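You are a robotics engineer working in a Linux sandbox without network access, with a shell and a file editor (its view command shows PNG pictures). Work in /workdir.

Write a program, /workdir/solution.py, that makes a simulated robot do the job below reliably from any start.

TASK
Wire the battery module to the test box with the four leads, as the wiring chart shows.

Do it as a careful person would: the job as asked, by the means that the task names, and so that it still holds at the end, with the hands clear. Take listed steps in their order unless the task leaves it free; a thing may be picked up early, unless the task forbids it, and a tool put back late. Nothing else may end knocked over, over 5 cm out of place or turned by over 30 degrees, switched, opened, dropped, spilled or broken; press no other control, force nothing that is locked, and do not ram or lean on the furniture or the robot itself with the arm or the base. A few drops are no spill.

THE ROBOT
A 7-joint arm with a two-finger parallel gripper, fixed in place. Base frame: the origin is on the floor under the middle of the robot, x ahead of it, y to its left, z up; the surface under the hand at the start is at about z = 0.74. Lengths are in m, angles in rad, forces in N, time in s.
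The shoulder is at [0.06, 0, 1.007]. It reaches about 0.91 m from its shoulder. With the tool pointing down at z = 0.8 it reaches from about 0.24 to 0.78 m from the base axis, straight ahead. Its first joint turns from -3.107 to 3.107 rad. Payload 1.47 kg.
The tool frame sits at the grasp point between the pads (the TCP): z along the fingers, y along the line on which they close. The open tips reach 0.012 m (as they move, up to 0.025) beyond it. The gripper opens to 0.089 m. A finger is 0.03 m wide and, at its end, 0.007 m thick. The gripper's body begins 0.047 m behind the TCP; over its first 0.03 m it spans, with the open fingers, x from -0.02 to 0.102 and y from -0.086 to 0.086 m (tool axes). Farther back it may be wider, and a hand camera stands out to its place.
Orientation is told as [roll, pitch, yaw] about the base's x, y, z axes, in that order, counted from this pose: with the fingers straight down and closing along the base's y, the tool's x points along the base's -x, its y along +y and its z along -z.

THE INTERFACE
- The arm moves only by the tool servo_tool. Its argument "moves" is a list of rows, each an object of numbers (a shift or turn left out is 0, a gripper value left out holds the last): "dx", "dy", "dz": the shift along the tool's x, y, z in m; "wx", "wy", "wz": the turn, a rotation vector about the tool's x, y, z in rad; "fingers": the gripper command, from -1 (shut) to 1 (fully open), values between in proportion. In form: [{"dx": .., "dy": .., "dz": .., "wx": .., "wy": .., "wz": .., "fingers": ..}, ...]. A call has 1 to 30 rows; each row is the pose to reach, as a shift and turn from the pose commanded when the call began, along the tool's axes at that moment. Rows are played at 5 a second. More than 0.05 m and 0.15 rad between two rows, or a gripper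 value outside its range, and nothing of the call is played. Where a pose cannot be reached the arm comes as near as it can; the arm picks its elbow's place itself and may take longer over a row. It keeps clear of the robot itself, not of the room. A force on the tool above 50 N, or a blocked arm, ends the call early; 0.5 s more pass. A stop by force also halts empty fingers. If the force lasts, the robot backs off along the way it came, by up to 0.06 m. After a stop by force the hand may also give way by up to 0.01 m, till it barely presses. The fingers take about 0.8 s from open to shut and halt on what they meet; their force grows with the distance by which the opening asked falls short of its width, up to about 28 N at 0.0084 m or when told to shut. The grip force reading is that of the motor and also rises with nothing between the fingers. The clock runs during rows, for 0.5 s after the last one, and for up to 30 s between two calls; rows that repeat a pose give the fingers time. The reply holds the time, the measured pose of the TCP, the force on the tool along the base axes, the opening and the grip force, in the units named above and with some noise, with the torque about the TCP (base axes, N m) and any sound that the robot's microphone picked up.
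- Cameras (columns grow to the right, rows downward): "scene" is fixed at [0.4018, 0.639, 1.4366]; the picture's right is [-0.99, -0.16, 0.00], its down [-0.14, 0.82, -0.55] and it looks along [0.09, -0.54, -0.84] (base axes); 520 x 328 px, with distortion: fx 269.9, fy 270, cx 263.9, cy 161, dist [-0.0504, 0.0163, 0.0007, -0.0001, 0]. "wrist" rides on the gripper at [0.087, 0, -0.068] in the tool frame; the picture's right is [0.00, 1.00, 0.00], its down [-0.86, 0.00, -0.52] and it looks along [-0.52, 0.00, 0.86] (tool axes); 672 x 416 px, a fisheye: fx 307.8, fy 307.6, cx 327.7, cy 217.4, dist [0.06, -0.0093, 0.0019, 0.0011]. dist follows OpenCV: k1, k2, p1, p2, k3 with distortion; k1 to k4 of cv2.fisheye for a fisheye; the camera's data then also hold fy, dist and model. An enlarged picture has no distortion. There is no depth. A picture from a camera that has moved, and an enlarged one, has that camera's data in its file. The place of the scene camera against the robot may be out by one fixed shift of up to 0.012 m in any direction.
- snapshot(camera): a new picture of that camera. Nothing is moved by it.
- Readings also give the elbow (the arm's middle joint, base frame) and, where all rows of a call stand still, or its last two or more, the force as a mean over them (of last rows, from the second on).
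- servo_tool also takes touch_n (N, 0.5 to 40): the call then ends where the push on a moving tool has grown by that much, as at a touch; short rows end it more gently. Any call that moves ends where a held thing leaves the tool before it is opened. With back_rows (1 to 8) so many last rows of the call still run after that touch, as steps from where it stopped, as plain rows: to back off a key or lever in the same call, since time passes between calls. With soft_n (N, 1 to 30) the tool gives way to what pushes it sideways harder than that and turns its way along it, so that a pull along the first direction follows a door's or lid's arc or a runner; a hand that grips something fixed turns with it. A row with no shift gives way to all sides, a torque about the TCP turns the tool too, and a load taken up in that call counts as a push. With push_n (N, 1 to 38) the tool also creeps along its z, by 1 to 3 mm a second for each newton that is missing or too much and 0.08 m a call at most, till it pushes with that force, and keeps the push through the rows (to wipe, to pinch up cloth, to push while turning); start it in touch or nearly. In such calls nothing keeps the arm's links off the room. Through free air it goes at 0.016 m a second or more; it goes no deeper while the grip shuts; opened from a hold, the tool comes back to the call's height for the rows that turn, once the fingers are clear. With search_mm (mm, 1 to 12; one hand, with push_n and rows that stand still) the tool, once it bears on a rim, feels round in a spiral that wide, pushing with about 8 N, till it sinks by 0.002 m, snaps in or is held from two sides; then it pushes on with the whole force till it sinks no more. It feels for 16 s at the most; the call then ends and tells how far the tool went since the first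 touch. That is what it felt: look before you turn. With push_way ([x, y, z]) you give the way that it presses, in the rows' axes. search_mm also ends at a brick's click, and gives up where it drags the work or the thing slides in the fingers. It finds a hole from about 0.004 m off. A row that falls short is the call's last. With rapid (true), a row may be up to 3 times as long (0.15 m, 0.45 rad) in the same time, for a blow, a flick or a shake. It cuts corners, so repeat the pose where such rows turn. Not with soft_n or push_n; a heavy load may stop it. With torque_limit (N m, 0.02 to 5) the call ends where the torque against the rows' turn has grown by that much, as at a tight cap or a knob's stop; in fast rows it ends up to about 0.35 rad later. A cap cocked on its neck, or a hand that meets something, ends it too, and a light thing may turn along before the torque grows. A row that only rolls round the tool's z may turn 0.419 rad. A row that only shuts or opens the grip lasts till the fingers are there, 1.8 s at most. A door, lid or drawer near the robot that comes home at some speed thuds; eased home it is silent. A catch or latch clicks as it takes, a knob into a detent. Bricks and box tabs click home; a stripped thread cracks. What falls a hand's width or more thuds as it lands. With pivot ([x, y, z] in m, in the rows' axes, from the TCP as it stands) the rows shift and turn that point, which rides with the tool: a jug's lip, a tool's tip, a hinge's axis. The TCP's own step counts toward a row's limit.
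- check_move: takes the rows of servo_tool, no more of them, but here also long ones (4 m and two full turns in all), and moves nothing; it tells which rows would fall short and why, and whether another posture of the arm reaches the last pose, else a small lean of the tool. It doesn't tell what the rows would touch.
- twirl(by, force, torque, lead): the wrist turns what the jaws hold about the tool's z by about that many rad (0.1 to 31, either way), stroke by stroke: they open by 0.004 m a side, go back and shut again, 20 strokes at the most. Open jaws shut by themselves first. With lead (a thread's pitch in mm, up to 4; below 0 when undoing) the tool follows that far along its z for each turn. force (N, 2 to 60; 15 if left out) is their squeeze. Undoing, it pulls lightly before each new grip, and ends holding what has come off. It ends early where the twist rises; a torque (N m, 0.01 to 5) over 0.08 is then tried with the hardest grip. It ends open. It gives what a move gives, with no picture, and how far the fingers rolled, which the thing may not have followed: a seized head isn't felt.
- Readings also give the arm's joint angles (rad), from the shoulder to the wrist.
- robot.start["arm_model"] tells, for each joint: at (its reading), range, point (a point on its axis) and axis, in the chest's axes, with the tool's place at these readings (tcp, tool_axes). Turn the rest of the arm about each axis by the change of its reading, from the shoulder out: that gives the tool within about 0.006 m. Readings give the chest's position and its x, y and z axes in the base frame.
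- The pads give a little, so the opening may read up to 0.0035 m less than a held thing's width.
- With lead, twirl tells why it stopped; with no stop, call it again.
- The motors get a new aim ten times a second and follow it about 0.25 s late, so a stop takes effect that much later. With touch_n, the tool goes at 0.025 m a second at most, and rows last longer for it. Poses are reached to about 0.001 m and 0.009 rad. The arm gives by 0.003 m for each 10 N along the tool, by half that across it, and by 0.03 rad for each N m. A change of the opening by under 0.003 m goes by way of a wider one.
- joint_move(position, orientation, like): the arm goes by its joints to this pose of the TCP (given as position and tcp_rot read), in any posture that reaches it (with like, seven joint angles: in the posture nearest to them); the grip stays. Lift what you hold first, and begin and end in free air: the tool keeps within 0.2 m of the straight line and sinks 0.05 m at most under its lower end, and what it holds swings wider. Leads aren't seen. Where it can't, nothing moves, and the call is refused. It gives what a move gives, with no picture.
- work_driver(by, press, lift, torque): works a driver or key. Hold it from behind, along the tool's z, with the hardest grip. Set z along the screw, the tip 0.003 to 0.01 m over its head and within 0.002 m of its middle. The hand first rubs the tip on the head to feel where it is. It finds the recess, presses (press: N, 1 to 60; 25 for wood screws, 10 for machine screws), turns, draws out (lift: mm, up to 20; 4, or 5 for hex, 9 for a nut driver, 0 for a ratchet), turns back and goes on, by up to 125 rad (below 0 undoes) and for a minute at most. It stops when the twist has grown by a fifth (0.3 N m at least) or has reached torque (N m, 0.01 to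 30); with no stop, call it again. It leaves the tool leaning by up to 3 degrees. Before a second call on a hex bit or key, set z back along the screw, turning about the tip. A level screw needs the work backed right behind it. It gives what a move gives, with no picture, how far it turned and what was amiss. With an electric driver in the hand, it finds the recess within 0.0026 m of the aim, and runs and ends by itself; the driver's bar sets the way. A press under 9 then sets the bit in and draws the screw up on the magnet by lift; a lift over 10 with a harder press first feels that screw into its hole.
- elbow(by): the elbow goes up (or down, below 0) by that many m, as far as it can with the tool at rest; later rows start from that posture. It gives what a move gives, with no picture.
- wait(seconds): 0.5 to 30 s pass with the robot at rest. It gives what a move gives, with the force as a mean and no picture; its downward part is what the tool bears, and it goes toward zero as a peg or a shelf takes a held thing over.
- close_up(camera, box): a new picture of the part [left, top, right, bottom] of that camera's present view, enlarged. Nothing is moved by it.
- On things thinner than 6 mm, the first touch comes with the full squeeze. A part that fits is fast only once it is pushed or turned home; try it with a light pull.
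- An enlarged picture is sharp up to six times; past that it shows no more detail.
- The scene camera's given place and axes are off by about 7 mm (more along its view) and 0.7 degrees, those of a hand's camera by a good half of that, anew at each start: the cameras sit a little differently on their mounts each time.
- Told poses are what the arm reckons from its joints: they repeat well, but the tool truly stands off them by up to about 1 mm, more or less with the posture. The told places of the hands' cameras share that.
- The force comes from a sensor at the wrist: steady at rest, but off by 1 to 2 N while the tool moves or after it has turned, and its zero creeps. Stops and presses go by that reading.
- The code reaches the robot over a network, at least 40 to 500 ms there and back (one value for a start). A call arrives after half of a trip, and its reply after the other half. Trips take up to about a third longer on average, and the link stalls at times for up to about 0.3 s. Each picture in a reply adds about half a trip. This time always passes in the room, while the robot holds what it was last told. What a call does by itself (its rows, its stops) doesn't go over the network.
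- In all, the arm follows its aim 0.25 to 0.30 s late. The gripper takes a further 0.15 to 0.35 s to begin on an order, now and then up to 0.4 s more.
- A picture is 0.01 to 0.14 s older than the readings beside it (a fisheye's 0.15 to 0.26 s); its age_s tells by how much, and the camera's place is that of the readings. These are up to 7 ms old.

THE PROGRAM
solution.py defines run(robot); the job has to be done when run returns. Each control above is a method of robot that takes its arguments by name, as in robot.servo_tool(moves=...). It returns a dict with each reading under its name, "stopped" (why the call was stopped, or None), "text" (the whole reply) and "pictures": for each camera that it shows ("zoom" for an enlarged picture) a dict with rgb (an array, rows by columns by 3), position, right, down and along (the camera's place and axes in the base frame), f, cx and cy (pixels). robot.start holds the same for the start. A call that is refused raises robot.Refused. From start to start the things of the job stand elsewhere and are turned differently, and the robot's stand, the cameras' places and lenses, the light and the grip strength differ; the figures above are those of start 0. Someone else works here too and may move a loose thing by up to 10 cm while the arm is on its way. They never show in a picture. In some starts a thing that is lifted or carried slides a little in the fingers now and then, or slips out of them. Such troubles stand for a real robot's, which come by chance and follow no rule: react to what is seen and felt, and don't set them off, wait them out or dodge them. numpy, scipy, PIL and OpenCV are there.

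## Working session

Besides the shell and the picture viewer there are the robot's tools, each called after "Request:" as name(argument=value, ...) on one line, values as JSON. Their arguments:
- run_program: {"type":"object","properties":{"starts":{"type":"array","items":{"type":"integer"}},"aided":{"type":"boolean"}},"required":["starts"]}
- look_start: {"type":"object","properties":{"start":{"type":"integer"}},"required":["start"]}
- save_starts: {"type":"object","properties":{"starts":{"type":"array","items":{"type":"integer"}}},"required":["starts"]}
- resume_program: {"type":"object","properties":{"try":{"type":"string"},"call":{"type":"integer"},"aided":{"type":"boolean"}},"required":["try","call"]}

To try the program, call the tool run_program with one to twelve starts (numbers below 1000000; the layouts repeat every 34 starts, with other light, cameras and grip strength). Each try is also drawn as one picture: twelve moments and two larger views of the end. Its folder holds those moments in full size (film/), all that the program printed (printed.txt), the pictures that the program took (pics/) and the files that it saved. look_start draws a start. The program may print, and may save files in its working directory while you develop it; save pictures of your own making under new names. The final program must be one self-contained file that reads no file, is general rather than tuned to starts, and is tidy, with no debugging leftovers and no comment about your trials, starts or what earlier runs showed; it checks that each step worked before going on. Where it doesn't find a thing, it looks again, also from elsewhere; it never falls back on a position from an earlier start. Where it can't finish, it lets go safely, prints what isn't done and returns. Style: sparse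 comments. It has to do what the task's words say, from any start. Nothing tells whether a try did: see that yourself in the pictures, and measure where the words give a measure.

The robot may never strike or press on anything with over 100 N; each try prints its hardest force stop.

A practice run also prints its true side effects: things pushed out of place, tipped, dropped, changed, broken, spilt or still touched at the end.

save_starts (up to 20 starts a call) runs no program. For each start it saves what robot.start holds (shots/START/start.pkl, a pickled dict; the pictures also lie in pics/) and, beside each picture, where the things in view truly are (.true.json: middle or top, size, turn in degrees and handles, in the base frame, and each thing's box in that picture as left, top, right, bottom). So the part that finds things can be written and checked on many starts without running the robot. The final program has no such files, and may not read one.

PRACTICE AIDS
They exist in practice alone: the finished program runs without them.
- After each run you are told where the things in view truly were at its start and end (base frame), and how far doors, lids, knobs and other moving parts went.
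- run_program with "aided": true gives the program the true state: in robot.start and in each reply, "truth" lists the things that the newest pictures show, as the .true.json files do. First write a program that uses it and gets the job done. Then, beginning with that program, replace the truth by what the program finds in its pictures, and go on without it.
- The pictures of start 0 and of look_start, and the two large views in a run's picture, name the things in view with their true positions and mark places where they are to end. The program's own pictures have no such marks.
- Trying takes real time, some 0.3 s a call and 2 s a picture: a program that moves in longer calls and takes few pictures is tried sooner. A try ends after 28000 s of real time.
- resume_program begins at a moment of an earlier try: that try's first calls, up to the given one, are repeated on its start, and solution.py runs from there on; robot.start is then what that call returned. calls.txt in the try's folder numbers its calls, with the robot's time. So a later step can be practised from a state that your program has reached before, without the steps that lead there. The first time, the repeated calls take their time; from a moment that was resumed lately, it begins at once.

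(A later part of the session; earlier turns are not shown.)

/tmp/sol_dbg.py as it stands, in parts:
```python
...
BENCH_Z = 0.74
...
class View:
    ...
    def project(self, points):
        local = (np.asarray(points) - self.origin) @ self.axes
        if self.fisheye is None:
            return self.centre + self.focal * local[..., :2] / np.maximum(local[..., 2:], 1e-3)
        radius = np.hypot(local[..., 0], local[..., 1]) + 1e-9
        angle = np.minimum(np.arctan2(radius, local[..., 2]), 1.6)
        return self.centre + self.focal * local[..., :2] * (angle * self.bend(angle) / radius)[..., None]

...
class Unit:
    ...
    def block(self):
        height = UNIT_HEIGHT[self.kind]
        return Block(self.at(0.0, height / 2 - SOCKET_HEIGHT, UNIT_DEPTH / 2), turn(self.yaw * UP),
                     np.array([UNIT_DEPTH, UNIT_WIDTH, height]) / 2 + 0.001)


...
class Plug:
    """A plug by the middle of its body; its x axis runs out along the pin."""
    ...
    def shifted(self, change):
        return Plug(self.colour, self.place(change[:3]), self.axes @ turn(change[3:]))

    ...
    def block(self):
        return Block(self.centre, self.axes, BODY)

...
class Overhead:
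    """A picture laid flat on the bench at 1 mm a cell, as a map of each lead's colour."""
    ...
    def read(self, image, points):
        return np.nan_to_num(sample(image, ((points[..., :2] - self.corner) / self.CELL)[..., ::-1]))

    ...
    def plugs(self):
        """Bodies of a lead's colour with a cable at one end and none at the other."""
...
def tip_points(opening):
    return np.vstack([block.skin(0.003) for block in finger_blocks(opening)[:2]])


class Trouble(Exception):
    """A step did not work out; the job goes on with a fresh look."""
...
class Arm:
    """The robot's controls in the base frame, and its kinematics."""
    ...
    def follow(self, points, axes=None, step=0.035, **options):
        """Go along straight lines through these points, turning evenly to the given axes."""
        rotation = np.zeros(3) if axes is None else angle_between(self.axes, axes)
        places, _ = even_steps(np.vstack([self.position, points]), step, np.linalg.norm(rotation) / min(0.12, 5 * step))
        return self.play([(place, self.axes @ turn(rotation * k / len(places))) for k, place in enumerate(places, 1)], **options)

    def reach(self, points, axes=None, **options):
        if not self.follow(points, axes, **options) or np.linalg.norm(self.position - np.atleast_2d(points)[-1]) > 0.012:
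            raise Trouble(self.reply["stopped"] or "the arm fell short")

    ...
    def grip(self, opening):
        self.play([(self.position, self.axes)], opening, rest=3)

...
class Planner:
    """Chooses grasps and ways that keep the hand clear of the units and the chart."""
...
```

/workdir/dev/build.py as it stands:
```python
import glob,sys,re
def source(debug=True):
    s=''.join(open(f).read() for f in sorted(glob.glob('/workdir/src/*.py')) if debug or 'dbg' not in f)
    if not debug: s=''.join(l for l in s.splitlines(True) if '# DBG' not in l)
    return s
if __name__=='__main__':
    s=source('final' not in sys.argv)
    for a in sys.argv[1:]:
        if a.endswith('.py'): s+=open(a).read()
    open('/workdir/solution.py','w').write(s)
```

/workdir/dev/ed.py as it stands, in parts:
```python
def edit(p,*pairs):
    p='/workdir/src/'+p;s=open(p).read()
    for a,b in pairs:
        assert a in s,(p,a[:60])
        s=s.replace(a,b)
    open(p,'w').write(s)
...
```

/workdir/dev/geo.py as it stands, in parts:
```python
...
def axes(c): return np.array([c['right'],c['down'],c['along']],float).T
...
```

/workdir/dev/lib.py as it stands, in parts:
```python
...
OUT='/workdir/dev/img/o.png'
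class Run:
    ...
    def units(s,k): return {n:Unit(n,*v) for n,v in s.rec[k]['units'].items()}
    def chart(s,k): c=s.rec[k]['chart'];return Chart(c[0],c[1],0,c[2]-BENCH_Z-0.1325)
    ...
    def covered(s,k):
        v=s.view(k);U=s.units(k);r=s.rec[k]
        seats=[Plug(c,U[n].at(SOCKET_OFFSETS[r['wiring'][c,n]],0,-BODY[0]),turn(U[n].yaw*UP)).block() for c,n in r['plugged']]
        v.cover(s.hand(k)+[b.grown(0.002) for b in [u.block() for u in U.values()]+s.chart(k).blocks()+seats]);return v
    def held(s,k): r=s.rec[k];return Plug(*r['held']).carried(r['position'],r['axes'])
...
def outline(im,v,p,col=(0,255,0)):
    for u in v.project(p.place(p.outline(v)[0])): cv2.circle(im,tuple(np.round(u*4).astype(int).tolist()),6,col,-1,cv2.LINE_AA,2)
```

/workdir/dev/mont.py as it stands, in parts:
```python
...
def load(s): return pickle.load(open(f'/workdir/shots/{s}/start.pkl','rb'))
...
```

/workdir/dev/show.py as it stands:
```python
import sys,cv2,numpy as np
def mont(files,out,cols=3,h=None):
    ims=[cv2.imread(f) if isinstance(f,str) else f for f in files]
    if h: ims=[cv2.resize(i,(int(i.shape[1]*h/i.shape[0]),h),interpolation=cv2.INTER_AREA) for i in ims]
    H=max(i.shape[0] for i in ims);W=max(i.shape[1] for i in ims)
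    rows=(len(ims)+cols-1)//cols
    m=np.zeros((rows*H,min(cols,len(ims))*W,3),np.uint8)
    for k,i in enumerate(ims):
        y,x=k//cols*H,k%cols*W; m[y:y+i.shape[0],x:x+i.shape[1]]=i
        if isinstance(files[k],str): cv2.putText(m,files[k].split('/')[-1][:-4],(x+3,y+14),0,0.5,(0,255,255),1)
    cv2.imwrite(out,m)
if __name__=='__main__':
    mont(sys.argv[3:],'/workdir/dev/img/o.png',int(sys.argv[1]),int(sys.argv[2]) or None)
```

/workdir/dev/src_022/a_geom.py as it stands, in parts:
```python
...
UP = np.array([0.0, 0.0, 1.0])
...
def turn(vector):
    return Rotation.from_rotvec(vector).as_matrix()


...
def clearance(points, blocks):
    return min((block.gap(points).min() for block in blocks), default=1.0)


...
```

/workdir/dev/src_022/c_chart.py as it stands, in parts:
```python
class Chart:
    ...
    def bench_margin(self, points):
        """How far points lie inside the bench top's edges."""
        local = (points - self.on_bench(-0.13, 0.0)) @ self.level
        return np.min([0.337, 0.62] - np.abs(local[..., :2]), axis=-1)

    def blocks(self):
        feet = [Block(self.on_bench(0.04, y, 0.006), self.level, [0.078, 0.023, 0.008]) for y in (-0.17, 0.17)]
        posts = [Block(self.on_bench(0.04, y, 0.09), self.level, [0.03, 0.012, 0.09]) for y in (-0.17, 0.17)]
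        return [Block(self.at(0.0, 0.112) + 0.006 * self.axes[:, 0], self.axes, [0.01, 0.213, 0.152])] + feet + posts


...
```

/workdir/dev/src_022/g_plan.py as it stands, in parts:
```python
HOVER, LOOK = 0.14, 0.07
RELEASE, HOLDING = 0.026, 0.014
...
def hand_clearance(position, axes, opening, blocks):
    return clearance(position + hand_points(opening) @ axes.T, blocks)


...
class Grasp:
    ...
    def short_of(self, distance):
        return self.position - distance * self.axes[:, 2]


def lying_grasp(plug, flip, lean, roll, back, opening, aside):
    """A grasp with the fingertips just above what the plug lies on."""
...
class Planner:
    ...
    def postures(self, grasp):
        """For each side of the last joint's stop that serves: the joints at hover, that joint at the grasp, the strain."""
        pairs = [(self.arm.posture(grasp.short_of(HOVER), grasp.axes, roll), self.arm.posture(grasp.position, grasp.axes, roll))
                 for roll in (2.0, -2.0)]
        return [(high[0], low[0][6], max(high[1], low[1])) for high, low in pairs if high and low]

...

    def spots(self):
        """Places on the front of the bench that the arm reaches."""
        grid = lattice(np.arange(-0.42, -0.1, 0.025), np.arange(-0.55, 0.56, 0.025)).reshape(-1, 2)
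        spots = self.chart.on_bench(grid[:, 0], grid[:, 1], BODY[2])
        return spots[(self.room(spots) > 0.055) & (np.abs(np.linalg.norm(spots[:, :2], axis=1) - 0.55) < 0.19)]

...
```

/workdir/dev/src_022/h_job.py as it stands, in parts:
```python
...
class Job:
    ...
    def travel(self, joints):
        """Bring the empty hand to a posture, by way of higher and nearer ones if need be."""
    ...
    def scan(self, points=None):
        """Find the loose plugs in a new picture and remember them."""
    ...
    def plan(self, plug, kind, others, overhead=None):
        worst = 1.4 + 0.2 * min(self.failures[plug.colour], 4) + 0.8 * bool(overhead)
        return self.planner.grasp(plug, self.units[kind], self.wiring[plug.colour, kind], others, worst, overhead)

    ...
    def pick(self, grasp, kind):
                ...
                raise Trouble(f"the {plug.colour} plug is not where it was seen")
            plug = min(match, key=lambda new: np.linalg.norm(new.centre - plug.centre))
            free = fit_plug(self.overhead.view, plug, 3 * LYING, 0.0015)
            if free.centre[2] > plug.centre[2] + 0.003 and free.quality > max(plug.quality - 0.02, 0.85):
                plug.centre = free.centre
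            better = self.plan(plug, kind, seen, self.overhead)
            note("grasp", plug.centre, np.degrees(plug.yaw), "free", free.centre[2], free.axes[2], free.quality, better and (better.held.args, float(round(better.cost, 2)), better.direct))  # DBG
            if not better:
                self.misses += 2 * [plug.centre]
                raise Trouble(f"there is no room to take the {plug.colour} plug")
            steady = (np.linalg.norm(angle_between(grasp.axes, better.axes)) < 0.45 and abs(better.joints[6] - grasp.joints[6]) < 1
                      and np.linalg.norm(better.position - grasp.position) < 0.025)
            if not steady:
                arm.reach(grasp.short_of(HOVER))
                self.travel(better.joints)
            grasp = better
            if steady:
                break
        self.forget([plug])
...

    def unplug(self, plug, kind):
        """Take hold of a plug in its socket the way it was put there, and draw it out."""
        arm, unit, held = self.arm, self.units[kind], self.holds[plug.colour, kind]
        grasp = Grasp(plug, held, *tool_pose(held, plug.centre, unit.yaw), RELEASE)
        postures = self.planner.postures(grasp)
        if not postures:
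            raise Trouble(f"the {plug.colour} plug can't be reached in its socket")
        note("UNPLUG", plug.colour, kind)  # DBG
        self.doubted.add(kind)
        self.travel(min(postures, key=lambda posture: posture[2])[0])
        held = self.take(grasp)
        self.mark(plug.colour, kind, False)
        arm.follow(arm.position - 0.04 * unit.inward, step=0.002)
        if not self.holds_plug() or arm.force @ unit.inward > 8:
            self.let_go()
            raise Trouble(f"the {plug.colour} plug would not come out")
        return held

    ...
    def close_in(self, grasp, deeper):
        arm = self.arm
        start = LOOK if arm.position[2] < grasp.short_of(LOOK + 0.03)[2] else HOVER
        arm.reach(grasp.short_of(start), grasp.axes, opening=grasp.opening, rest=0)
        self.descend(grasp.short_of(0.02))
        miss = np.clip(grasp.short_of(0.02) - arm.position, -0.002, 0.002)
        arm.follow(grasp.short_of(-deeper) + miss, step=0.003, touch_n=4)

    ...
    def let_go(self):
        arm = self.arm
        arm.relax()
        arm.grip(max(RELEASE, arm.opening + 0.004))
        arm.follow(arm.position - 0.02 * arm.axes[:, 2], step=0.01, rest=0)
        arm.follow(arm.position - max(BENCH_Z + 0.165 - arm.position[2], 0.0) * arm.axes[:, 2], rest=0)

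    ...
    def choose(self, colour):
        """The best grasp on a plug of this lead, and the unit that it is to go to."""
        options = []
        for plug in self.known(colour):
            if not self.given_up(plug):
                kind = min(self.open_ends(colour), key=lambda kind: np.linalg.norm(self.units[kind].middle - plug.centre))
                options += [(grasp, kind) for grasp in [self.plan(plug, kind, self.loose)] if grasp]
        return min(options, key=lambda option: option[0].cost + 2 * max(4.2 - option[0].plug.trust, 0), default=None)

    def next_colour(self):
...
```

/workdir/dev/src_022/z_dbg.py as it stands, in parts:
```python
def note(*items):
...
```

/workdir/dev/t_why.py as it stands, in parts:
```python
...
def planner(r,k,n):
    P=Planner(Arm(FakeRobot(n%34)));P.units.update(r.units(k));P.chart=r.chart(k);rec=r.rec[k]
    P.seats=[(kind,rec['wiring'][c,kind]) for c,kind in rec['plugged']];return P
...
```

```bash
cd /workdir; cat src/d_plugs.py; cat dev/x_part.py
```

```text
COLOURS = ("black", "red", "blue", "yellow")
BODY = np.array([0.015, 0.0065, 0.0065])
PIN_TIP = 0.029

# How far a plug's shifts and turns may stray from a guess.
LYING = np.array([0.004, 0.004, 0.001, 0.05, 0.06, 0.2])
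PROPPED = np.array([0.004, 0.004, 0.001, 0.2, 0.1, 0.2])
IN_HAND = np.array([0.0006, 0.002, 0.0006, 0.1, 0.15, 0.02])
PLUGGED = np.array([0.006, 0.001, 0.0005, 0.3, 0.03, 0.03])


def tint(rgb, colour):
    """Grows by about one from the bench's grey to the given colour. Black plastic is bluer than a shadow."""
    red, green, blue = np.moveaxis(np.log(rgb + 10.0), -1, 0)
    dark = 4.8 - np.maximum(np.maximum(red, green), blue)
    return {"dark": dark, "black": 0.7 * dark + 2 * np.clip(blue - red, -0.2, 0.3), "red": red - np.maximum(green, blue),
            "blue": blue - red, "yellow": np.minimum(red, green) - blue}[colour]


class Plug:
    """A plug by the middle of its body; its x axis runs out along the pin."""

    ARC = np.repeat(np.arange(4), 4) * np.pi / 2
    SECTION = (0.0032 * np.sqrt(2) * np.c_[np.cos(ARC + np.pi / 4), np.sin(ARC + np.pi / 4)]
               + 0.0032 * np.c_[np.cos(ARC + np.arange(16) % 4 * np.pi / 6), np.sin(ARC + np.arange(16) % 4 * np.pi / 6)])
    CIRCLE = np.c_[np.cos(np.arange(16) * np.pi / 8), np.sin(np.arange(16) * np.pi / 8)]
    SHELL = np.r_[np.c_[np.full(16, 0.0145), SECTION], np.c_[np.full(16, -0.0145), SECTION]]
    SLEEVE = np.r_[np.c_[np.full(16, -BODY[0]), 0.0042 * CIRCLE], np.c_[np.full(16, -0.025), 0.0028 * CIRCLE]]

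    def __init__(self, colour, centre, axes, quality=0.0):
        self.colour, self.centre, self.axes, self.quality = colour, np.array(centre, float), axes, quality
        self.blur, self.trust = 1.0, 0.0

    @property
    def yaw(self):
        return np.arctan2(self.axes[1, 0], self.axes[0, 0])

    def place(self, local):
        return self.centre + np.asarray(local) @ self.axes.T

    def shifted(self, change):
        return Plug(self.colour, self.place(change[:3]), self.axes @ turn(change[3:]))

    def carried(self, position, axes):
        return Plug(self.colour, position + axes @ self.centre, axes @ self.axes)

    def block(self):
        return Block(self.centre, self.axes, BODY)

    def settle(self, view):
        """Slide the plug along the line of sight till it rests on the bench."""
        slope = self.axes[2, 0]
        height = max(BODY[2] * np.sqrt(1 - slope ** 2) + BODY[0] * max(abs(slope) - 0.08, 0), 0.002 - PIN_TIP * slope)
        self.centre = view.meet(view.project(self.centre), (BENCH_Z + height) * UP, UP)
        return self

    def outline(self, view):
        """Points of the silhouette in the plug's frame, and their outward directions in the picture."""
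        pieces = []
        for corners in (self.SHELL, self.SLEEVE):
            flat = view.project(self.place(corners)).astype(np.float32)
            pieces.append((corners, flat, cv2.convexHull(flat, returnPoints=False)[:, 0]))
        points, normals = [], []
        for (corners, flat, hull), (_, other, other_hull) in (pieces, pieces[::-1]):
            for a, b in zip(hull, np.roll(hull, -1)):
                if corners is self.SLEEVE and min(a, b) >= 16:
                    continue
                way = flat[b] - flat[a]
                count = int(np.linalg.norm(corners[b] - corners[a]) / 0.0015) + 1
                for share in (np.arange(count) + 0.5) / count:
                    if cv2.pointPolygonTest(other[other_hull], (flat[a] + share * way).tolist(), False) < 0:
                        points.append(corners[a] + share * (corners[b] - corners[a]))
                        normals.append(np.array([way[1], -way[0]]) / (np.linalg.norm(way) + 1e-9))
        return np.array(points), np.array(normals)


def fit_plug(view, guess, spread, reach=0.003, width=1.0):
    """Lay the plug's silhouette on the picture's edges; spread says how far each shift and turn may stray."""
    pixel = np.linalg.norm(guess.centre - view.origin) / view.focal[0]
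    stride = max(0.4, 0.00008 / pixel)
    image = cv2.GaussianBlur(tint(view.rgb, guess.colour), (0, 0), max(0.6, 0.00012 / pixel))
    change, grain = np.zeros(6), max(0.00025, 0.5 * pixel)
    for window in (reach, reach / 2, 0.001, 0.0007):
        points, normals = guess.shifted(change).outline(view)
        points = points * [1.0, width, 1.0]
        flat = view.project(guess.shifted(change).place(points))
        steps = stride * np.arange(-round(max(window / pixel, 1.5) / stride) - 3, round(max(window / pixel, 1.5) / stride) + 4)
        profile = sample(image, flat[:, None] + normals[:, None] * steps[:, None])
        fall, steps = np.nan_to_num(profile[:, :-6] - profile[:, 6:]), steps[3:-3]
        peak = np.argmax(np.minimum(fall, 0.6) * np.exp(-0.5 * (steps / steps[-1]) ** 2) + 0.1 * fall, axis=1)
        strength = fall[np.arange(len(fall)), peak]
        weight = np.maximum(fall - 0.6 * strength[:, None], 0) * (np.abs(np.arange(len(steps)) - peak[:, None]) < 6) + 1e-9
        edges = flat + normals * ((weight * steps).sum(1) / weight.sum(1))[:, None]
        open_to_view = sample(view.free, flat) > 0.99
        seen = open_to_view & (strength > 0.15)
        if seen.sum() < 8:
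            return guess.shifted(change)

        def misses(values):
            return ((view.project(guess.shifted(values).place(points[seen])) - edges[seen]) * normals[seen]).sum(1) * pixel

        def misfit(values):
            errors = misses(values) / max(grain, window / 4)
            return np.r_[np.sign(errors) * np.sqrt(np.log1p(errors ** 2)), values / spread]

        change = least_squares(misfit, change, x_scale=spread, max_nfev=8).x
    plug = guess.shifted(change)
    plug.blur = pixel
    plug.quality = (np.abs(misses(change)) < 1.6 * grain).sum() / max(open_to_view.sum(), 20)
    return plug


def best_fit(view, guess, changes, spread, width=1.0):
    """Fit from several starting points, till one fits well."""
    best = None
    for change in changes:
        fit = fit_plug(view, guess.shifted(change), spread, width=width)
        if best is None or fit.quality > best.quality + 0.03:
            best = fit
        if best.quality > 0.9:
            break
    return best


class Overhead:
    """A picture laid flat on the bench at 1 mm a cell, as a map of each lead's colour."""

    CELL = 0.001

    def __init__(self, view, chart):
        self.view, height = view, BENCH_Z + 0.0055
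        coarse = chart.on_bench(*np.moveaxis(lattice(np.arange(-0.48, 0.06, 0.01), np.arange(-0.64, 0.64, 0.01)), -1, 0))
        near = np.linalg.norm(coarse - view.origin, axis=-1) < max(1.6 * (view.origin[2] - BENCH_Z), 0.27)
        shown = np.vstack([coarse[view.shows(coarse) & near], view.meet(view.size / 2, height * UP, UP)])
        self.corner = shown.min(0)[:2] - 0.01
        ranges = (np.arange(a, b, self.CELL) for a, b in zip(self.corner, shown.max(0)[:2] + 0.01))
        self.points = lattice(*ranges, [height])[:, :, 0]
        flat = view.project(self.points)
        smooth = cv2.GaussianBlur(view.rgb, (0, 0), 0.3 * self.CELL * view.focal[0] / (view.origin[2] - BENCH_Z))
        rgb = sample(smooth, flat)
        self.known = (sample(view.free, flat) > 0.99) & (chart.bench_margin(self.points) > 0.003)
        grey = np.median(rgb[self.known], axis=0) if self.known.any() else np.ones(3)
        rgb = np.where(self.known[..., None], rgb / grey, 1.0).astype(np.float32)
        level = cv2.morphologyEx(cv2.blur(rgb.max(2), (3, 3)) * self.known, cv2.MORPH_CLOSE, np.ones((41, 41), np.uint8))
        rgb *= 110.0 / np.maximum(level, 0.3)[..., None]
        self.rgb = rgb  # DBG

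        def ramp(colour, low, high):
            return np.clip((tint(rgb, colour) - low) / (high - low), 0, 1).astype(np.float32)

        # Glare washes out colours and shadows alike.
        glare = float(np.clip((grey.max() - 195) / 25, 0, 1))
        self.maps = {colour: ramp(colour, low * (1 - 0.25 * glare), high * (1 - 0.25 * glare))
                     for colour, low, high in (("red", 0.25, 0.7), ("blue", 0.4, 0.8), ("yellow", 0.35, 0.76))}
        black = np.maximum(ramp("blue", 0.05, 0.13) * ramp("dark", 0.1, 0.35), glare * ramp("dark", 0.5, 0.75))
        black *= 1 - cv2.dilate(self.maps["blue"], np.ones((3, 3)))
        self.maps["black"] = cv2.morphologyEx(black, cv2.MORPH_CLOSE, cv2.getStructuringElement(cv2.MORPH_ELLIPSE, (5, 5)))

    def read(self, image, points):
        return np.nan_to_num(sample(image, ((points[..., :2] - self.corner) / self.CELL)[..., ::-1]))

    def cables(self, points, colours=COLOURS):
        return np.max([self.read(self.maps[colour], points) for colour in colours], axis=0)

    def lacks(self, plug):
        """Whether the place of this plug is in plain view and shows nothing of its colour."""
        points = plug.place(lattice([-0.006, 0.0, 0.006], [-0.003, 0.0, 0.003], [0.0]))
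        return self.read(self.known.astype(np.float32), points).min() > 0.99 and self.cables(points, [plug.colour]).mean() < 0.25

    def in_the_way(self, grasp):
        """A cost for cables under the fingertips, between the pads or across the plug."""
        def crossed(along, across, colours):
            points = lattice(np.arange(-along, along, 0.001), np.arange(*across, 0.001), [0.0]) * np.array([1, 1, 0])
            return self.cables(centre + np.stack([points, points * [1, -1, 1]]) @ level.T, colours).sum() * 1e-6

        level, half = turn(grasp.plug.yaw * UP), grasp.opening / 2
        centre = grasp.position + FINGERTIP * grasp.axes[:, 2]
        foreign = [colour for colour in COLOURS if colour != grasp.plug.colour]
        return min(1e4 * crossed(0.015, (0.0, half), foreign), 0.8) + min(3e3 * crossed(0.015, (half, half + 0.007), foreign), 0.25)

    def fit(self, guess):
        """The plug near this guess, lying flat or else propped up at one end."""
        slides = [[slid, 0, 0, 0, 0, 0] for slid in (0.0, -0.004, 0.004)]
        best = best_fit(self.view, guess, slides, LYING)
        for pitch in (0.25, 0.5, -0.25):
            if best.quality < 0.75:
                propped = best_fit(self.view, guess.shifted([0, 0, 0, 0, pitch, 0]).settle(self.view), slides, PROPPED)
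                best = propped if propped.quality > max(best.quality + 0.1, 0.65) else best
        return best.settle(self.view)

    def plugs(self):
        """Bodies of a lead's colour with a cable at one end and none at the other."""
        parts = [(lattice([-12, -6, 0, 6, 12], [-4, 0, 4]), 2.0), (lattice([-19, -23, -28, -33], [0]), 0.8),
                 (lattice([-10, 0, 10], [-11, 11]), -0.7), (lattice([20, 23], [-5, 0, 5]), -0.9),
                 (lattice([-22, -27], [-8, 8]), -0.6)]
        offsets = np.vstack([cells.reshape(-1, 2) for cells, _ in parts]) * 0.001
        weights = np.concatenate([np.full(cells.size // 2, 2 * weight / cells.size) for cells, weight in parts])
        yaws = np.arange(40) * np.pi / 20
        turned = np.einsum("yij,pj->ypi", turn(yaws[:, None] * UP)[:, :2, :2], offsets)
        found = []
        for colour, image in self.maps.items():
            depth = cv2.distanceTransform((image > 0.5).astype(np.uint8), cv2.DIST_L2, 3)[::2, ::2]
            centres = self.points[::2, ::2][(depth > 4) & (depth < 16)][:2500]
            if not len(centres):
                continue
            scores = self.read(np.where(self.known, image, np.float32(0.4)), centres[:, None, None, :2] + turned) @ weights
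            for _ in range(5):
                k, y = np.unravel_index(np.argmax(scores), scores.shape)
                if scores[k, y] < 1.7:
                    break
                guess = Plug(colour, [*centres[k, :2], BENCH_Z + BODY[2]], turn(yaws[y] * UP))
                plug = self.fit(guess)
                plug.trust = scores[k, y] + 2 * plug.quality
                scores[guess.block().gap(centres) < 0.004] = 0.0
                if plug.quality > 0.5 and plug.trust > 3.3 and all(other.block().gap(plug.centre) > 0.003 for other in found):
                    found.append(plug)
        return found


def thin_lines(view, colour):
    shade = cv2.GaussianBlur(tint(view.rgb, "dark" if colour == "black" else colour), (0, 0), 0.8)
    floor = -np.inf if colour == "black" else np.median(shade)
    return cv2.morphologyEx(np.maximum(shade, floor), cv2.MORPH_TOPHAT, np.ones((11, 11)))


def trace_cable(views, colour, chart, blocks):
    """Points in space at which the pictures agree on a thin line of this colour."""
    lines, depths = [], []
    for view in views:
        rays = view.rays(view.pixels())
        depth = np.min([block.entry(view.origin, rays) for block in blocks], axis=0).clip(0, 2).astype(np.float32)
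        depth = cv2.erode(depth * view.free, np.ones((3, 3)))
        line = thin_lines(view, colour)
        if colour == "black":
            line -= np.max([thin_lines(view, other) for other in COLOURS[1:]], axis=0)
            dark = cv2.morphologyEx(view.log, cv2.MORPH_CLOSE, np.ones((11, 11))) < np.median(view.log) - 0.5
            depth[(depth < 2) | dark] = 0.0
        lines.append(line)
        depths.append(depth)
    heights, cloud = BENCH_Z + np.arange(0.0025, 0.2, 0.0015), []
    for view, line, depth in zip(views, lines, depths):
        crest = (line == cv2.dilate(line, np.ones((1, 5)))) | (line == cv2.dilate(line, np.ones((5, 1))))
        rays = view.rays(np.argwhere(crest & (line > 0.5) & (depth > 0))[:, ::-1])
        rays = rays[rays[:, 2] < -0.55]
        points = view.origin + rays[:, None] * ((heights - view.origin[2]) / rays[:, 2:])[..., None]
        seen = np.array([np.linalg.norm(points - v.origin, axis=-1) < sample(d, v.project(points)) for v, d in zip(views, depths)])
        strength = np.nan_to_num([sample(image, v.project(points)) for v, image in zip(views, lines)])
        agree, deny = (seen & (strength > 0.35)).sum(0), (seen & (strength < 0.2)).sum(0)
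        valid = (agree >= np.where(heights < BENCH_Z + 0.003, 2, 3)) & (deny == 0) & seen[views.index(view)]
        score = np.where(valid, (seen * strength).sum(0) - (heights - BENCH_Z), -1.0)
        cloud += list(points[np.arange(len(points)), score.argmax(1)][valid.any(1)])
    cloud = np.reshape(cloud, (-1, 3))
    cloud = cloud[(chart.bench_margin(cloud) > -0.02) & (np.min([block.gap(cloud) for block in blocks], axis=0) > 0.001)]
    return cloud[np.unique(np.round(cloud / 0.003), axis=0, return_index=True)[1]]


def cable_pieces(cloud, colour):
    """Short straight stretches of a traced cable, each as a plug would be told, with its steepness."""
    pieces = []
    for point in cloud:
        near = cloud[np.linalg.norm(cloud - point, axis=1) < 0.014]
        if len(near) > 5 and all(np.linalg.norm(piece.centre - near.mean(0)) > 0.007 for piece, _ in pieces):
            _, spread, ways = np.linalg.svd(near - near.mean(0), full_matrices=False)
            if spread[1] < 0.4 * spread[0] and spread[0] > 0.005 * np.sqrt(len(near)):
                pieces.append((Plug(colour, near.mean(0), turn(np.arctan2(ways[0, 1], ways[0, 0]) * UP)), abs(ways[0, 2])))
    return pieces


def run(robot):
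    begin()
    job = Job(robot); arm = job.arm
    def plugs(colour):
        r = robot.snapshot(camera="wrist")
        t = r["truth"]; t = t["things"] if isinstance(t, dict) else t
        out = []
        for x in t:
            if x["name"] == colour + " test plug":
                yaw = np.radians(x["yaw"] + 90)
                yaw = yaw if np.cos(yaw) > 0 else yaw + np.pi
                out.append((np.array(x["centre"]) + 0.001 * heading(yaw), wrap(yaw)))
        return sorted(out, key=lambda p: p[0][1])
    def go(pos, axes):
        options = [f for roll in (2, -2) if (f := arm.posture(pos, axes, roll))]
        job.travel(min(options, key=lambda f: f[1] + 0.01 * abs(f[0][6] - arm.joints[6]))[0])
    colour = "red"
    t = robot.start["truth"]; t = t["things"] if isinstance(t, dict) else t
    place = np.mean([x["centre"] for x in t if x["name"] == colour + " test plug"], 0)
    def look():
        go(place + 0.12 * UP, tool_axes(-0.1, 0.2))
        return plugs(colour)
    trials = [(0.032, 0.0), (0.032, 0.0), (0.032, 0.001), (0.032, -0.001), (-0.036, 0.0), (-0.036, 0.001), (0.032, 0.002), (0.034, -0.002), (-0.045, 0.0), (-0.036, -0.001)]
    for n, (along, off) in enumerate(trials):
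        try:
            P = look()
            place = (P[0][0] + P[1][0]) / 2
            yaw = (P[0][1] + P[1][1]) / 2
            axes = tool_axes(yaw)
            pos = place * [1, 1, 0] + (BENCH_Z + 0.002 + FINGERTIP) * UP
            go(pos + 0.08 * UP, axes)
            arm.reach(pos, axes, step=0.015, opening=0.085)
            for w in (0.06, 0.045, 0.035, 0.025):
                arm.grip(w)
            arm.grip(0.036)
            arm.reach(pos + 0.08 * UP, rest=0)
            P = look()
            side = 1 if n % 2 else -1
            (c, yaw), (other, _) = P[::-side]
            away = side * heading(yaw + np.pi / 2)
            note("before", (c - other) @ turn(yaw * UP))
            axes = tool_axes(yaw)
            pos = (c + along * heading(yaw) + (0.003 + off) * away) * [1, 1, 0] + (BENCH_Z + 0.001 + FINGERTIP) * UP
            go(pos + 0.08 * UP, axes)
            arm.reach(pos + 0.02 * UP, axes, step=0.02, rest=3, opening=0.012)
            miss = pos + 0.02 * UP - arm.position
            arm.follow(pos + miss, step=0.003, touch_n=4)
            note("touch", (arm.position - pos) @ turn(yaw * UP), arm.force, arm.opening)
            arm.grip(0.0)
            w = arm.opening
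            arm.follow(arm.position + 0.003 * UP + 0.035 * away, step=0.006, touch_n=8, rest=0)
            note("end", w, arm.opening, arm.force, arm.reply["stopped"])
            arm.grip(0.012)
            arm.follow(arm.position + 0.1 * UP, rest=0)
            P = look()
            (c2, yaw2), (other2, _) = P[::-side]
            note("RESULT", along, off, "plug", (c2 - c) @ turn(yaw * UP) * [1, side, 1], round(np.degrees(yaw2 - yaw)), "other", (other2 - other) @ turn(yaw * UP) * [1, side, 1])
        except Exception:
            note("ERR", __import__("traceback").format_exc())
```

```bash
cd /workdir; cat > /tmp/e1.py <<'EOF'
exec(open('/workdir/dev/ed.py').read())
edit('g_plan.py', ('''    def spots(self):
        """Places on the front''', '''    def parting(self, plug, others):
        """A pinch on the pin or the tail of this plug or of its neighbour, and a shift that takes the two apart."""
        near = [other for other in others if other is not plug and other.block().gap(plug.centre) < 0.025]
        bodies, options = [other.block() for other in others], []
        for one, other in [(plug, other) for other in near] + [(other, plug) for other in near]:
            level = Plug(one.colour, one.centre, turn(one.yaw * UP))
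            side = np.copysign(1.0, (one.centre - other.centre) @ level.axes[:, 1])
            shift = 0.035 * side * level.axes[:, 1] + 0.003 * UP
            room = min(self.room(one.centre + shift), self.chart.bench_margin(one.centre + shift))
            for along, flip, lean in itertools.product((0.032, -0.036, -0.045), (0.0, np.pi), (0.0, 0.12, -0.12)):
                grasp = lying_grasp(level.shifted([along, 0, 0, 0, 0, 0]), flip, lean, 0.0, 0.0, 0.012, 0.003 * side)
                gap = clearance(grasp.position + tip_points(grasp.opening) @ grasp.axes.T, bodies)
                crowding = self.crowding(grasp, []) if gap > 0.0005 and room > 0.02 else None
                if crowding is not None and hand_clearance(grasp.position + shift, grasp.axes, RELEASE, self.blocks()) > 0.004:
                    cost = crowding + 100 * max(0.002 - gap, 0) + 5 * max(0.08 - room, 0) + 2 * abs(lean) + 10 * abs(along)
                    options += [(cost + 2 * strain, grasp, joints, shift) for joints, _, strain in self.postures(grasp)]
        return min(options, key=lambda option: option[0])[1:] if options else None

    def spots(self):
        """Places on the front'''))
edit('h_job.py', ('''                self.misses += 2 * [plug.centre]
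                raise Trouble(f"there is no room to take the {plug.colour} plug")
''', '''                parting = self.planner.parting(plug, seen)
                self.misses += (1 if parting else 2) * [plug.centre]
                if parting:
                    arm.reach(grasp.short_of(HOVER))
                    self.part(*parting)
                raise Trouble(f"there was no room to take the {plug.colour} plug")
'''), ('''    def unplug(self, plug, kind):
''', '''    def part(self, grasp, joints, shift):
        """Draw a plug away from one that it lies against."""
        note("PART", grasp.plug.colour, grasp.plug.centre, grasp.held.args, shift)  # DBG
        self.travel(joints)
        self.close_in(grasp, 0.0)
        self.arm.grip(0.0)
        self.arm.follow(self.arm.position + shift, step=0.006, touch_n=8, rest=0)
        self.let_go()
        self.scan()

    def unplug(self, plug, kind):
'''), ('''                options += [(grasp, kind) for grasp in [self.plan(plug, kind, self.loose)] if grasp]
        return min(options, key=lambda option: option[0].cost + 2 * max(4.2 - option[0].plug.trust, 0), default=None)
''', '''                grasp = self.plan(plug, kind, self.loose)
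                hemmed = not grasp and self.planner.parting(plug, self.loose) is not None
                grasp = self.plan(plug, kind, []) if hemmed else grasp
                if grasp:
                    options.append((grasp.cost + hemmed + 2 * max(4.2 - plug.trust, 0), grasp, kind))
        return min(options, key=lambda option: option[0])[1:] if options else None
'''))
EOF
python3 /tmp/e1.py; python3 dev/build.py; grep -n "def clearance" -A8 src/a_geom.py; grep -n "def bench_margin" -A8 src/c_chart.py; cat src/z_dbg.py; W=150 dev/log.sh 022_start229 " scan\| in \[\| trace \| hole \| grasp \| mount \| pushed \| check \| LANE \|CHOICE.*True\| panel " | head -60
```

```text
87:def clearance(points, blocks):
88-    return min((block.gap(points).min() for block in blocks), default=1.0)
89-
90-
91-def sample(image, uv):
92-    """Bilinear lookup at pixel places of any shape; NaN outside the picture."""
93-    flat = np.asarray(uv, np.float32).reshape(-1, 2)
94-    count = len(flat)
95-    flat = np.vstack([flat, np.zeros((1024 - count % 1024, 2), np.float32)]).reshape(-1, 1024, 2)
20:    def bench_margin(self, points):
21-        """How far points lie inside the bench top's edges."""
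22-        local = (points - self.on_bench(-0.13, 0.0)) @ self.level
23-        return np.min([0.337, 0.62] - np.abs(local[..., :2]), axis=-1)
24-
25-    def blocks(self):
26-        feet = [Block(self.on_bench(0.04, y, 0.006), self.level, [0.078, 0.023, 0.008]) for y in (-0.17, 0.17)]
27-        posts = [Block(self.on_bench(0.04, y, 0.09), self.level, [0.03, 0.012, 0.09]) for y in (-0.17, 0.17)]
28-        return [Block(self.at(0.0, 0.112) + 0.006 * self.axes[:, 0], self.axes, [0.01, 0.213, 0.152])] + feet + posts


def note(*items):
    def show(v):
        if isinstance(v, (float, np.floating)):
            return f"{v:.4g}"
        if isinstance(v, np.ndarray):
            return "[" + " ".join(f"{x:.4f}".rstrip("0") for x in v.ravel()) + "]"
        return str(v)
    line = " ".join(show(v) for v in items)
    if LOG[0] is None:
        print(line)
    else:
        LOG[0].write(line + "\n"); LOG[0].flush()


LOG = [None]
RECORDS = []


def late():
    import time
    note('clock', int(time.time() - LOG[1]), int(time.process_time()))
    return time.time() - LOG[1] > 3300


def begin():
    LOG.append(__import__('time').time())
    LOG[0] = open("log.txt", "w")


def record(job):
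    import pickle
    RECORDS.append(dict(mount=job.mount.copy(), position=job.arm.position, axes=job.arm.axes, opening=job.arm.opening,
                        units={k: (u.middle.copy(), u.yaw) for k, u in job.units.items()},
                        chart=job.planner.chart and job.planner.chart.origin.copy(), plugged=set(job.plugged), wiring=dict(job.wiring)))
    note("PIC", len(RECORDS) - 1)
    pickle.dump(RECORDS, open("records.pkl", "wb"))


def record_held(held):
    RECORDS[-1]["held"] = held.colour, held.centre, held.axes
    import pickle
    pickle.dump(RECORDS, open("records.pkl", "wb"))
== /workdir/runs/022_start229
#17 234s TROUBLE the red plug is not where it was seen
#18 248s TROUBLE there is no room to take the red plug
#22 281s FETCH red pinch [.5352 .3095 .7425] .2879 (.0,.0,.0,.0,.024,.0) .2611
#22 321s TROUBLE the red cable was missed
#26 344s FETCH red pinch [.5463 .3349 .7429] .2819 (.0,.0,.0,.0,.024,.0) .231
#28 409s TROUBLE there is no room to take the red plug
#32 448s FETCH blue pinch [.6954 -.4037 .7425] -.297 (.0,.15,.0,.0,.024,.0) .4337
#45 766s FETCH yellow pinch [.4522 -.3868 .7425] .7625 (.0,.0,.0,.0,.024,.0) .5112
#50 847s FETCH yellow pinch [.5237 -.281 .7442] .0222 (pi,.0,.0,.0,.024,.0) .3429
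#55 926s CHOICE yellow box [.5477 -.2946 .756] (.0,.38,.3,.008,.024,.0) 1.826 False
#56 936s TROUBLE there is no room to take the yellow plug
#60 964s FETCH yellow pinch [.4528 -.267 .744] -.097 (.0,.0,.0,.0,.024,.0) .37
#65 1045s FETCH yellow pinch [.4163 -.268 .7461] -.1075 (.0,.0,.0,.0,.024,.0) .4282
#67 1128s TROUBLE the red plug is not where it was seen
#67 1134s CHOICE red module [.5635 .2019 .7527] (.0,.28,.3,.008,.024,.0) 1.686 False
#68 1149s TROUBLE there is no room to take the red plug
#72 1183s FETCH red pinch [.43 .2207 .7425] .0283 (.0,.0,.0,.0,.024,.0) .3615
#72 1224s TROUBLE the red cable was missed
#76 1251s FETCH red pinch [.4123 .2428 .7425] -.2485 (.0,.0,.0,.0,.024,.0) .416
#76 1296s TROUBLE the red cable was missed
#80 1327s FETCH red pinch [.4828 .2324 .7426] -.0770 (.0,.0,.0,.0,.024,.0) .2102
#84 1440s TROUBLE the yellow plug is not where it was seen
#85 1454s TROUBLE there is no room to take the yellow plug
#89 1484s FETCH yellow pinch [.456 -.3112 .7425] -.1989 (.0,.0,.0,.0,.024,.0) .5419
#100 1753s FETCH red pinch [.4219 .1787 .7447] -.5329 (.0,.0,.0,.0,.024,.0) .4349
#103 1849s TROUBLE there is no room to take the red plug
#107 1880s FETCH red pinch [.5221 .2544 .7429] -.0948 (.0,.0,.0,.0,.024,.0) .3864
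#110 1967s TROUBLE there is no room to take the red plug
#114 2000s FETCH red pinch [.4166 .2421 .7687] -.0621 (.0,.0,.0,.0,.024,.0) .7929
#114 2046s TROUBLE the red cable was missed
```

```bash
cd /workdir; cat dev/t_det.py dev/t_reg.py dev/lib.py; ls runs | tail -30
```

```text
exec(open('/workdir/dev/lib.py').read())
r=Run(sys.argv[1]);ims=[]
for k in map(int,sys.argv[2:]):
    v=r.covered(k);t=time.time();o=Overhead(v,r.chart(k));t1=time.time();P=o.plugs();t2=time.time()
    print(k,f'{t1-t:.1f} {t2-t1:.1f}',*[f"{p.colour}{p.centre.round(3)} {np.degrees(p.yaw):.0f} t{p.trust:.1f} q{p.quality:.2f};" for p in P])
    im=r.im(k,1)
    for p in P: outline(im,v,p)
    m=bgr(o.rgb)//2;m[~o.known]//=3
    for c,col in zip(COLOURS,((255,255,255),(0,0,255),(255,80,0),(0,255,255))): m=np.maximum(m,(o.maps[c][...,None]*col).astype(np.uint8))
    m=m[::-1,::-1];f=min(330/m.shape[0],400/m.shape[1])
    ims+=[cv2.resize(im,None,fx=330/im.shape[0],fy=330/im.shape[0],interpolation=cv2.INTER_AREA),cv2.resize(m,None,fx=f,fy=f,interpolation=cv2.INTER_AREA)]
mont(ims,OUT,4)
exec(open('/workdir/dev/lib.py').read())
import re
from multiprocessing import Pool
def scans(run):
    k=None
    for l in open(glob.glob(f'/workdir/runs/{run}')[0]+'/log.txt'):
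        if l.startswith('PIC'): k=int(l.split()[1])
        if l.startswith('scan'): yield run,k,[(m[0],np.array(m[1].split(),float),float(m[3])) for m in re.findall(r'(\w+)\[([^\]]*)\] (-?\d+) t([\d.]+)',l)]
def one(a):
    run,k,old=a;r=Run(run);o=Overhead(r.covered(k),r.chart(k))
    if only: o.maps={c:o.maps[c] for c in only}
    done={c for c in COLOURS if all((c,n) in r.rec[k]['plugged'] for n in KINDS)}
    new=[(p.colour,p.centre[:2],p.trust) for p in o.plugs() if p.colour not in done];old=[x for x in old if not only or x[0] in only]
    f=lambda A,B:[f'{c}{p.round(3)}t{t:.1f}' for c,p,t in A if t>3.8 and not any(c==d and np.linalg.norm(p-q)<0.008 and u>3.8 for d,q,u in B)]
    lost,won=f(old,new),f(new,old)
    return f'{run} #{k} lost {lost} won {won}' if lost or won else ''
only=os.environ.get('C','').split()
if __name__=='__main__':
    J=[x for run in sys.argv[1:] for x in scans(run)]
    with Pool(2) as p: print(len(J),*[x for x in p.map(one,J) if x],sep='\n')
import sys,pickle,json,glob,os,time
sys.path.insert(0,'/workdir/dev')
from build import source
from show import mont
from geo import pic
open('/tmp/sol_dbg.py','w').write(source())
exec(compile(source(),'/tmp/sol_dbg.py','exec'))
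LOG[0]=open('/dev/null','w') if not os.environ.get('V') else None
np.set_printoptions(precision=4,suppress=True,linewidth=200)
def bgr(a): return np.nan_to_num(a).clip(0,255).astype(np.uint8)[...,::-1].copy()
OUT='/workdir/dev/img/o.png'
class Run:
    def __init__(s,n):
        s.dir=sorted(glob.glob(f'/workdir/runs/{n}*'))[0] if not str(n).startswith('/') else n
        s.rec=pickle.load(open(s.dir+'/records.pkl','rb'))
        s.files=sorted((f for f in glob.glob(s.dir+'/pics/*.png') if not os.path.basename(f).startswith('000_')),key=lambda f:int(os.path.basename(f).split('_')[0]))
    def view(s,k,mount=None): return View(pic(s.files[k]),s.rec[k]['mount'] if mount is None else mount)
    def units(s,k): return {n:Unit(n,*v) for n,v in s.rec[k]['units'].items()}
    def chart(s,k): c=s.rec[k]['chart'];return Chart(c[0],c[1],0,c[2]-BENCH_Z-0.1325)
    def hand(s,k): r=s.rec[k];return [b.carried(r['position'],r['axes']).grown(0.002) for b in finger_blocks(r['opening'])]
    def covered(s,k):
        v=s.view(k);U=s.units(k);r=s.rec[k]
        seats=[Plug(c,U[n].at(SOCKET_OFFSETS[r['wiring'][c,n]],0,-BODY[0]),turn(U[n].yaw*UP)).block() for c,n in r['plugged']]
        v.cover(s.hand(k)+[b.grown(0.002) for b in [u.block() for u in U.values()]+s.chart(k).blocks()+seats]);return v
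    def held(s,k): r=s.rec[k];return Plug(*r['held']).carried(r['position'],r['axes'])
    def im(s,k,g=0.7):
        im=bgr(255*(s.view(k).rgb/255)**g);cv2.putText(im,str(k),(4,26),0,0.9,(0,255,255),2);return im
def outline(im,v,p,col=(0,255,0)):
    for u in v.project(p.place(p.outline(v)[0])): cv2.circle(im,tuple(np.round(u*4).astype(int).tolist()),6,col,-1,cv2.LINE_AA,2)
020_start115
020_start117
020_start118
021_start107
021_start119
021_start120
021_start121
021_start124
021_start125
021_start127
021_start129
021_start133
021_start140
021_start142
021_start149
022_start107
022_start206
022_start208
022_start210
022_start212
022_start218
022_start220
022_start225
022_start228
022_start229
022_start234
022_start243
023_start11
023_start12
024_start11
```

```bash
cd /workdir; cat dev/t_plan.py | head -30; cat > dev/t_part.py <<'EOF'
exec(open('/workdir/dev/lib.py').read())
r=Run(sys.argv[1]);ims=[]
class R: start=pickle.load(open(sorted(glob.glob('/workdir/shots/*/start.pkl'))[0],'rb'))
arm=Arm(R)
for k in map(int,sys.argv[2:]):
    v=r.covered(k);o=Overhead(v,r.chart(k));P=o.plugs()
    pl=Planner(arm);pl.units=r.units(k);pl.chart=r.chart(k)
    print(k,*[f"{p.colour}{p.centre.round(3)} {np.degrees(p.yaw):.0f} t{p.trust:.1f} q{p.quality:.2f};" for p in P])
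    im=r.im(k,1)
    for p in P:
        outline(im,v,p);t=time.time();x=pl.parting(p,P)
        print('   ',x and (x[0].plug.centre,x[0].held.args,x[2]),round(time.time()-t,2))
        if x:
            g=x[0];pts=g.position+tip_points(g.opening)@g.axes.T;pts=pts[pts[:,2]<BENCH_Z+0.003]
            for u in v.project(pts): cv2.circle(im,tuple(np.round(u).astype(int).tolist()),2,(255,0,255),-1)
    ims.append(cv2.resize(im,None,fx=330/im.shape[0],fy=330/im.shape[0],interpolation=cv2.INTER_AREA))
mont(ims,OUT,4)
EOF
python3 dev/t_part.py 022_start229 18 28 56 68 85 103 110
```

```text
exec(open('/workdir/dev/lib.py').read())
from truth import truth
import io
LOG[0]=io.StringIO()
W={('black','module'):3,('red','module'):1,('blue','module'):2,('yellow','module'):0,('black','box'):1,('red','box'):0,('blue','box'):3,('yellow','box'):2}
for s in range(34):
    class R: start=pickle.load(open(f'/workdir/shots/{s}/start.pkl','rb'))
    T=truth(s);P=Planner(Arm(R))
    for t in T:
        if t['name'] in('test box','battery module'):
            y=np.radians(t['yaw']+90);k=t['name'].split()[1];c=np.array(t['centre'])-0.065*heading(y);c[2]=0.785
            P.units[k]=Unit(k,c,y)
    if len(P.units)<2: continue
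    m=np.mean([u.block().centre for u in P.units.values()],0);P.chart=Chart(m[0]+0.2,m[1],0)
    L=[Plug(t['name'].split()[0],np.array(t['centre'])-0.002*heading(np.radians(t['yaw']+90)),turn(np.radians(t['yaw']+90)*UP)) for t in T if 'plug' in t['name']]
    L.sort(key=lambda p:COLOURS.index(p.colour));out=[];t0=time.time()
    for p in L:
        o=[]
        for k in (('module','box') if p.centre[1]>0 else ('box','module')):
            g=P.grasp(p,P.units[k],W[p.colour,k],L)
            o.append('X' if g is None else f"{g.cost:.1f}"+('' if g.direct else 'R'+('f' if g.style[0] else '')))
        out.append(p.colour[:3]+':'+'/'.join(o))
    print(s,' '.join(out),f'{time.time()-t0:.0f}s')
18 red[0.61  0.354 0.746] 20 t4.3 q0.96; red[0.627 0.347 0.746] 22 t3.9 q0.84;
    (array([0.6569, 0.3586, 0.7465]), (3.141592653589793, 0.0, 0.0, 0.0, 0.012, np.float64(-0.003)), array([ 0.013 , -0.0325,  0.003 ])) 1.19
    (array([0.6569, 0.3586, 0.7465]), (3.141592653589793, 0.0, 0.0, 0.0, 0.012, np.float64(-0.003)), array([ 0.013 , -0.0325,  0.003 ])) 0.89
28 red[0.549 0.228 0.746] 3 t4.3 q0.96; red[0.568 0.215 0.746] -2 t4.3 q0.94;
    (array([0.5133, 0.2261, 0.7465]), (0.0, 0.0, 0.0, 0.0, 0.012, np.float64(0.003)), array([-0.002 ,  0.0349,  0.003 ])) 0.25
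    (array([0.5133, 0.2261, 0.7465]), (0.0, 0.0, 0.0, 0.0, 0.012, np.float64(0.003)), array([-0.002 ,  0.0349,  0.003 ])) 0.31
56 yellow[ 0.554 -0.276  0.746] -13 t3.8 q0.77; yellow[ 0.55  -0.29   0.746] -19 t4.1 q0.95;
    (array([ 0.5156, -0.2787,  0.7465]), (0.0, 0.0, 0.0, 0.0, 0.012, np.float64(-0.003)), array([-0.0112, -0.0331,  0.003 ])) 0.54
    (array([ 0.5156, -0.2787,  0.7465]), (0.0, 0.0, 0.0, 0.0, 0.012, np.float64(-0.003)), array([-0.0112, -0.0331,  0.003 ])) 0.34
68 red[0.55  0.229 0.746] 2 t4.0 q0.78; red[0.568 0.215 0.746] -4 t3.9 q0.80;
    (array([0.5142, 0.2279, 0.7465]), (0.0, 0.0, 0.0, 0.0, 0.012, np.float64(0.003)), array([-0.001,  0.035,  0.003])) 0.19
    (array([0.5142, 0.2279, 0.7465]), (0.0, 0.0, 0.0, 0.0, 0.012, np.float64(0.003)), array([-0.001,  0.035,  0.003])) 0.33
85 yellow[ 0.618 -0.395  0.746] -43 t4.4 q1.00; yellow[ 0.609 -0.407  0.746] -43 t4.2 q0.95;
    (array([ 0.5915, -0.3707,  0.7465]), (3.141592653589793, 0.0, 0.0, 0.0, 0.012, np.float64(0.003)), array([0.0237, 0.0258, 0.003 ])) 1.43
    (array([ 0.583 , -0.3821,  0.7465]), (3.141592653589793, 0.0, 0.0, 0.0, 0.012, np.float64(-0.003)), array([-0.0239, -0.0256,  0.003 ])) 1.31
103 red[0.64  0.252 0.746] 4 t4.6 q1.00; red[0.631 0.268 0.746] 7 t4.6 q1.00;
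    (array([0.586 , 0.2619, 0.7465]), (0.0, 0.0, 0.0, 0.0, 0.012, np.float64(0.003)), array([-0.0043,  0.0347,  0.003 ])) 0.17
    (array([0.586 , 0.2619, 0.7465]), (0.0, 0.0, 0.0, 0.0, 0.012, np.float64(0.003)), array([-0.0043,  0.0347,  0.003 ])) 0.17
110 red[0.575 0.266 0.746] 4 t4.4 q1.00; red[0.583 0.253 0.746] 5 t4.0 q0.85;
    (array([0.5391, 0.2635, 0.7465]), (0.0, 0.0, 0.0, 0.0, 0.012, np.float64(0.003)), array([-0.0024,  0.0349,  0.003 ])) 0.45
    (array([0.5391, 0.2635, 0.7465]), (0.0, 0.0, 0.0, 0.0, 0.012, np.float64(0.003)), array([-0.0024,  0.0349,  0.003 ])) 0.43
```

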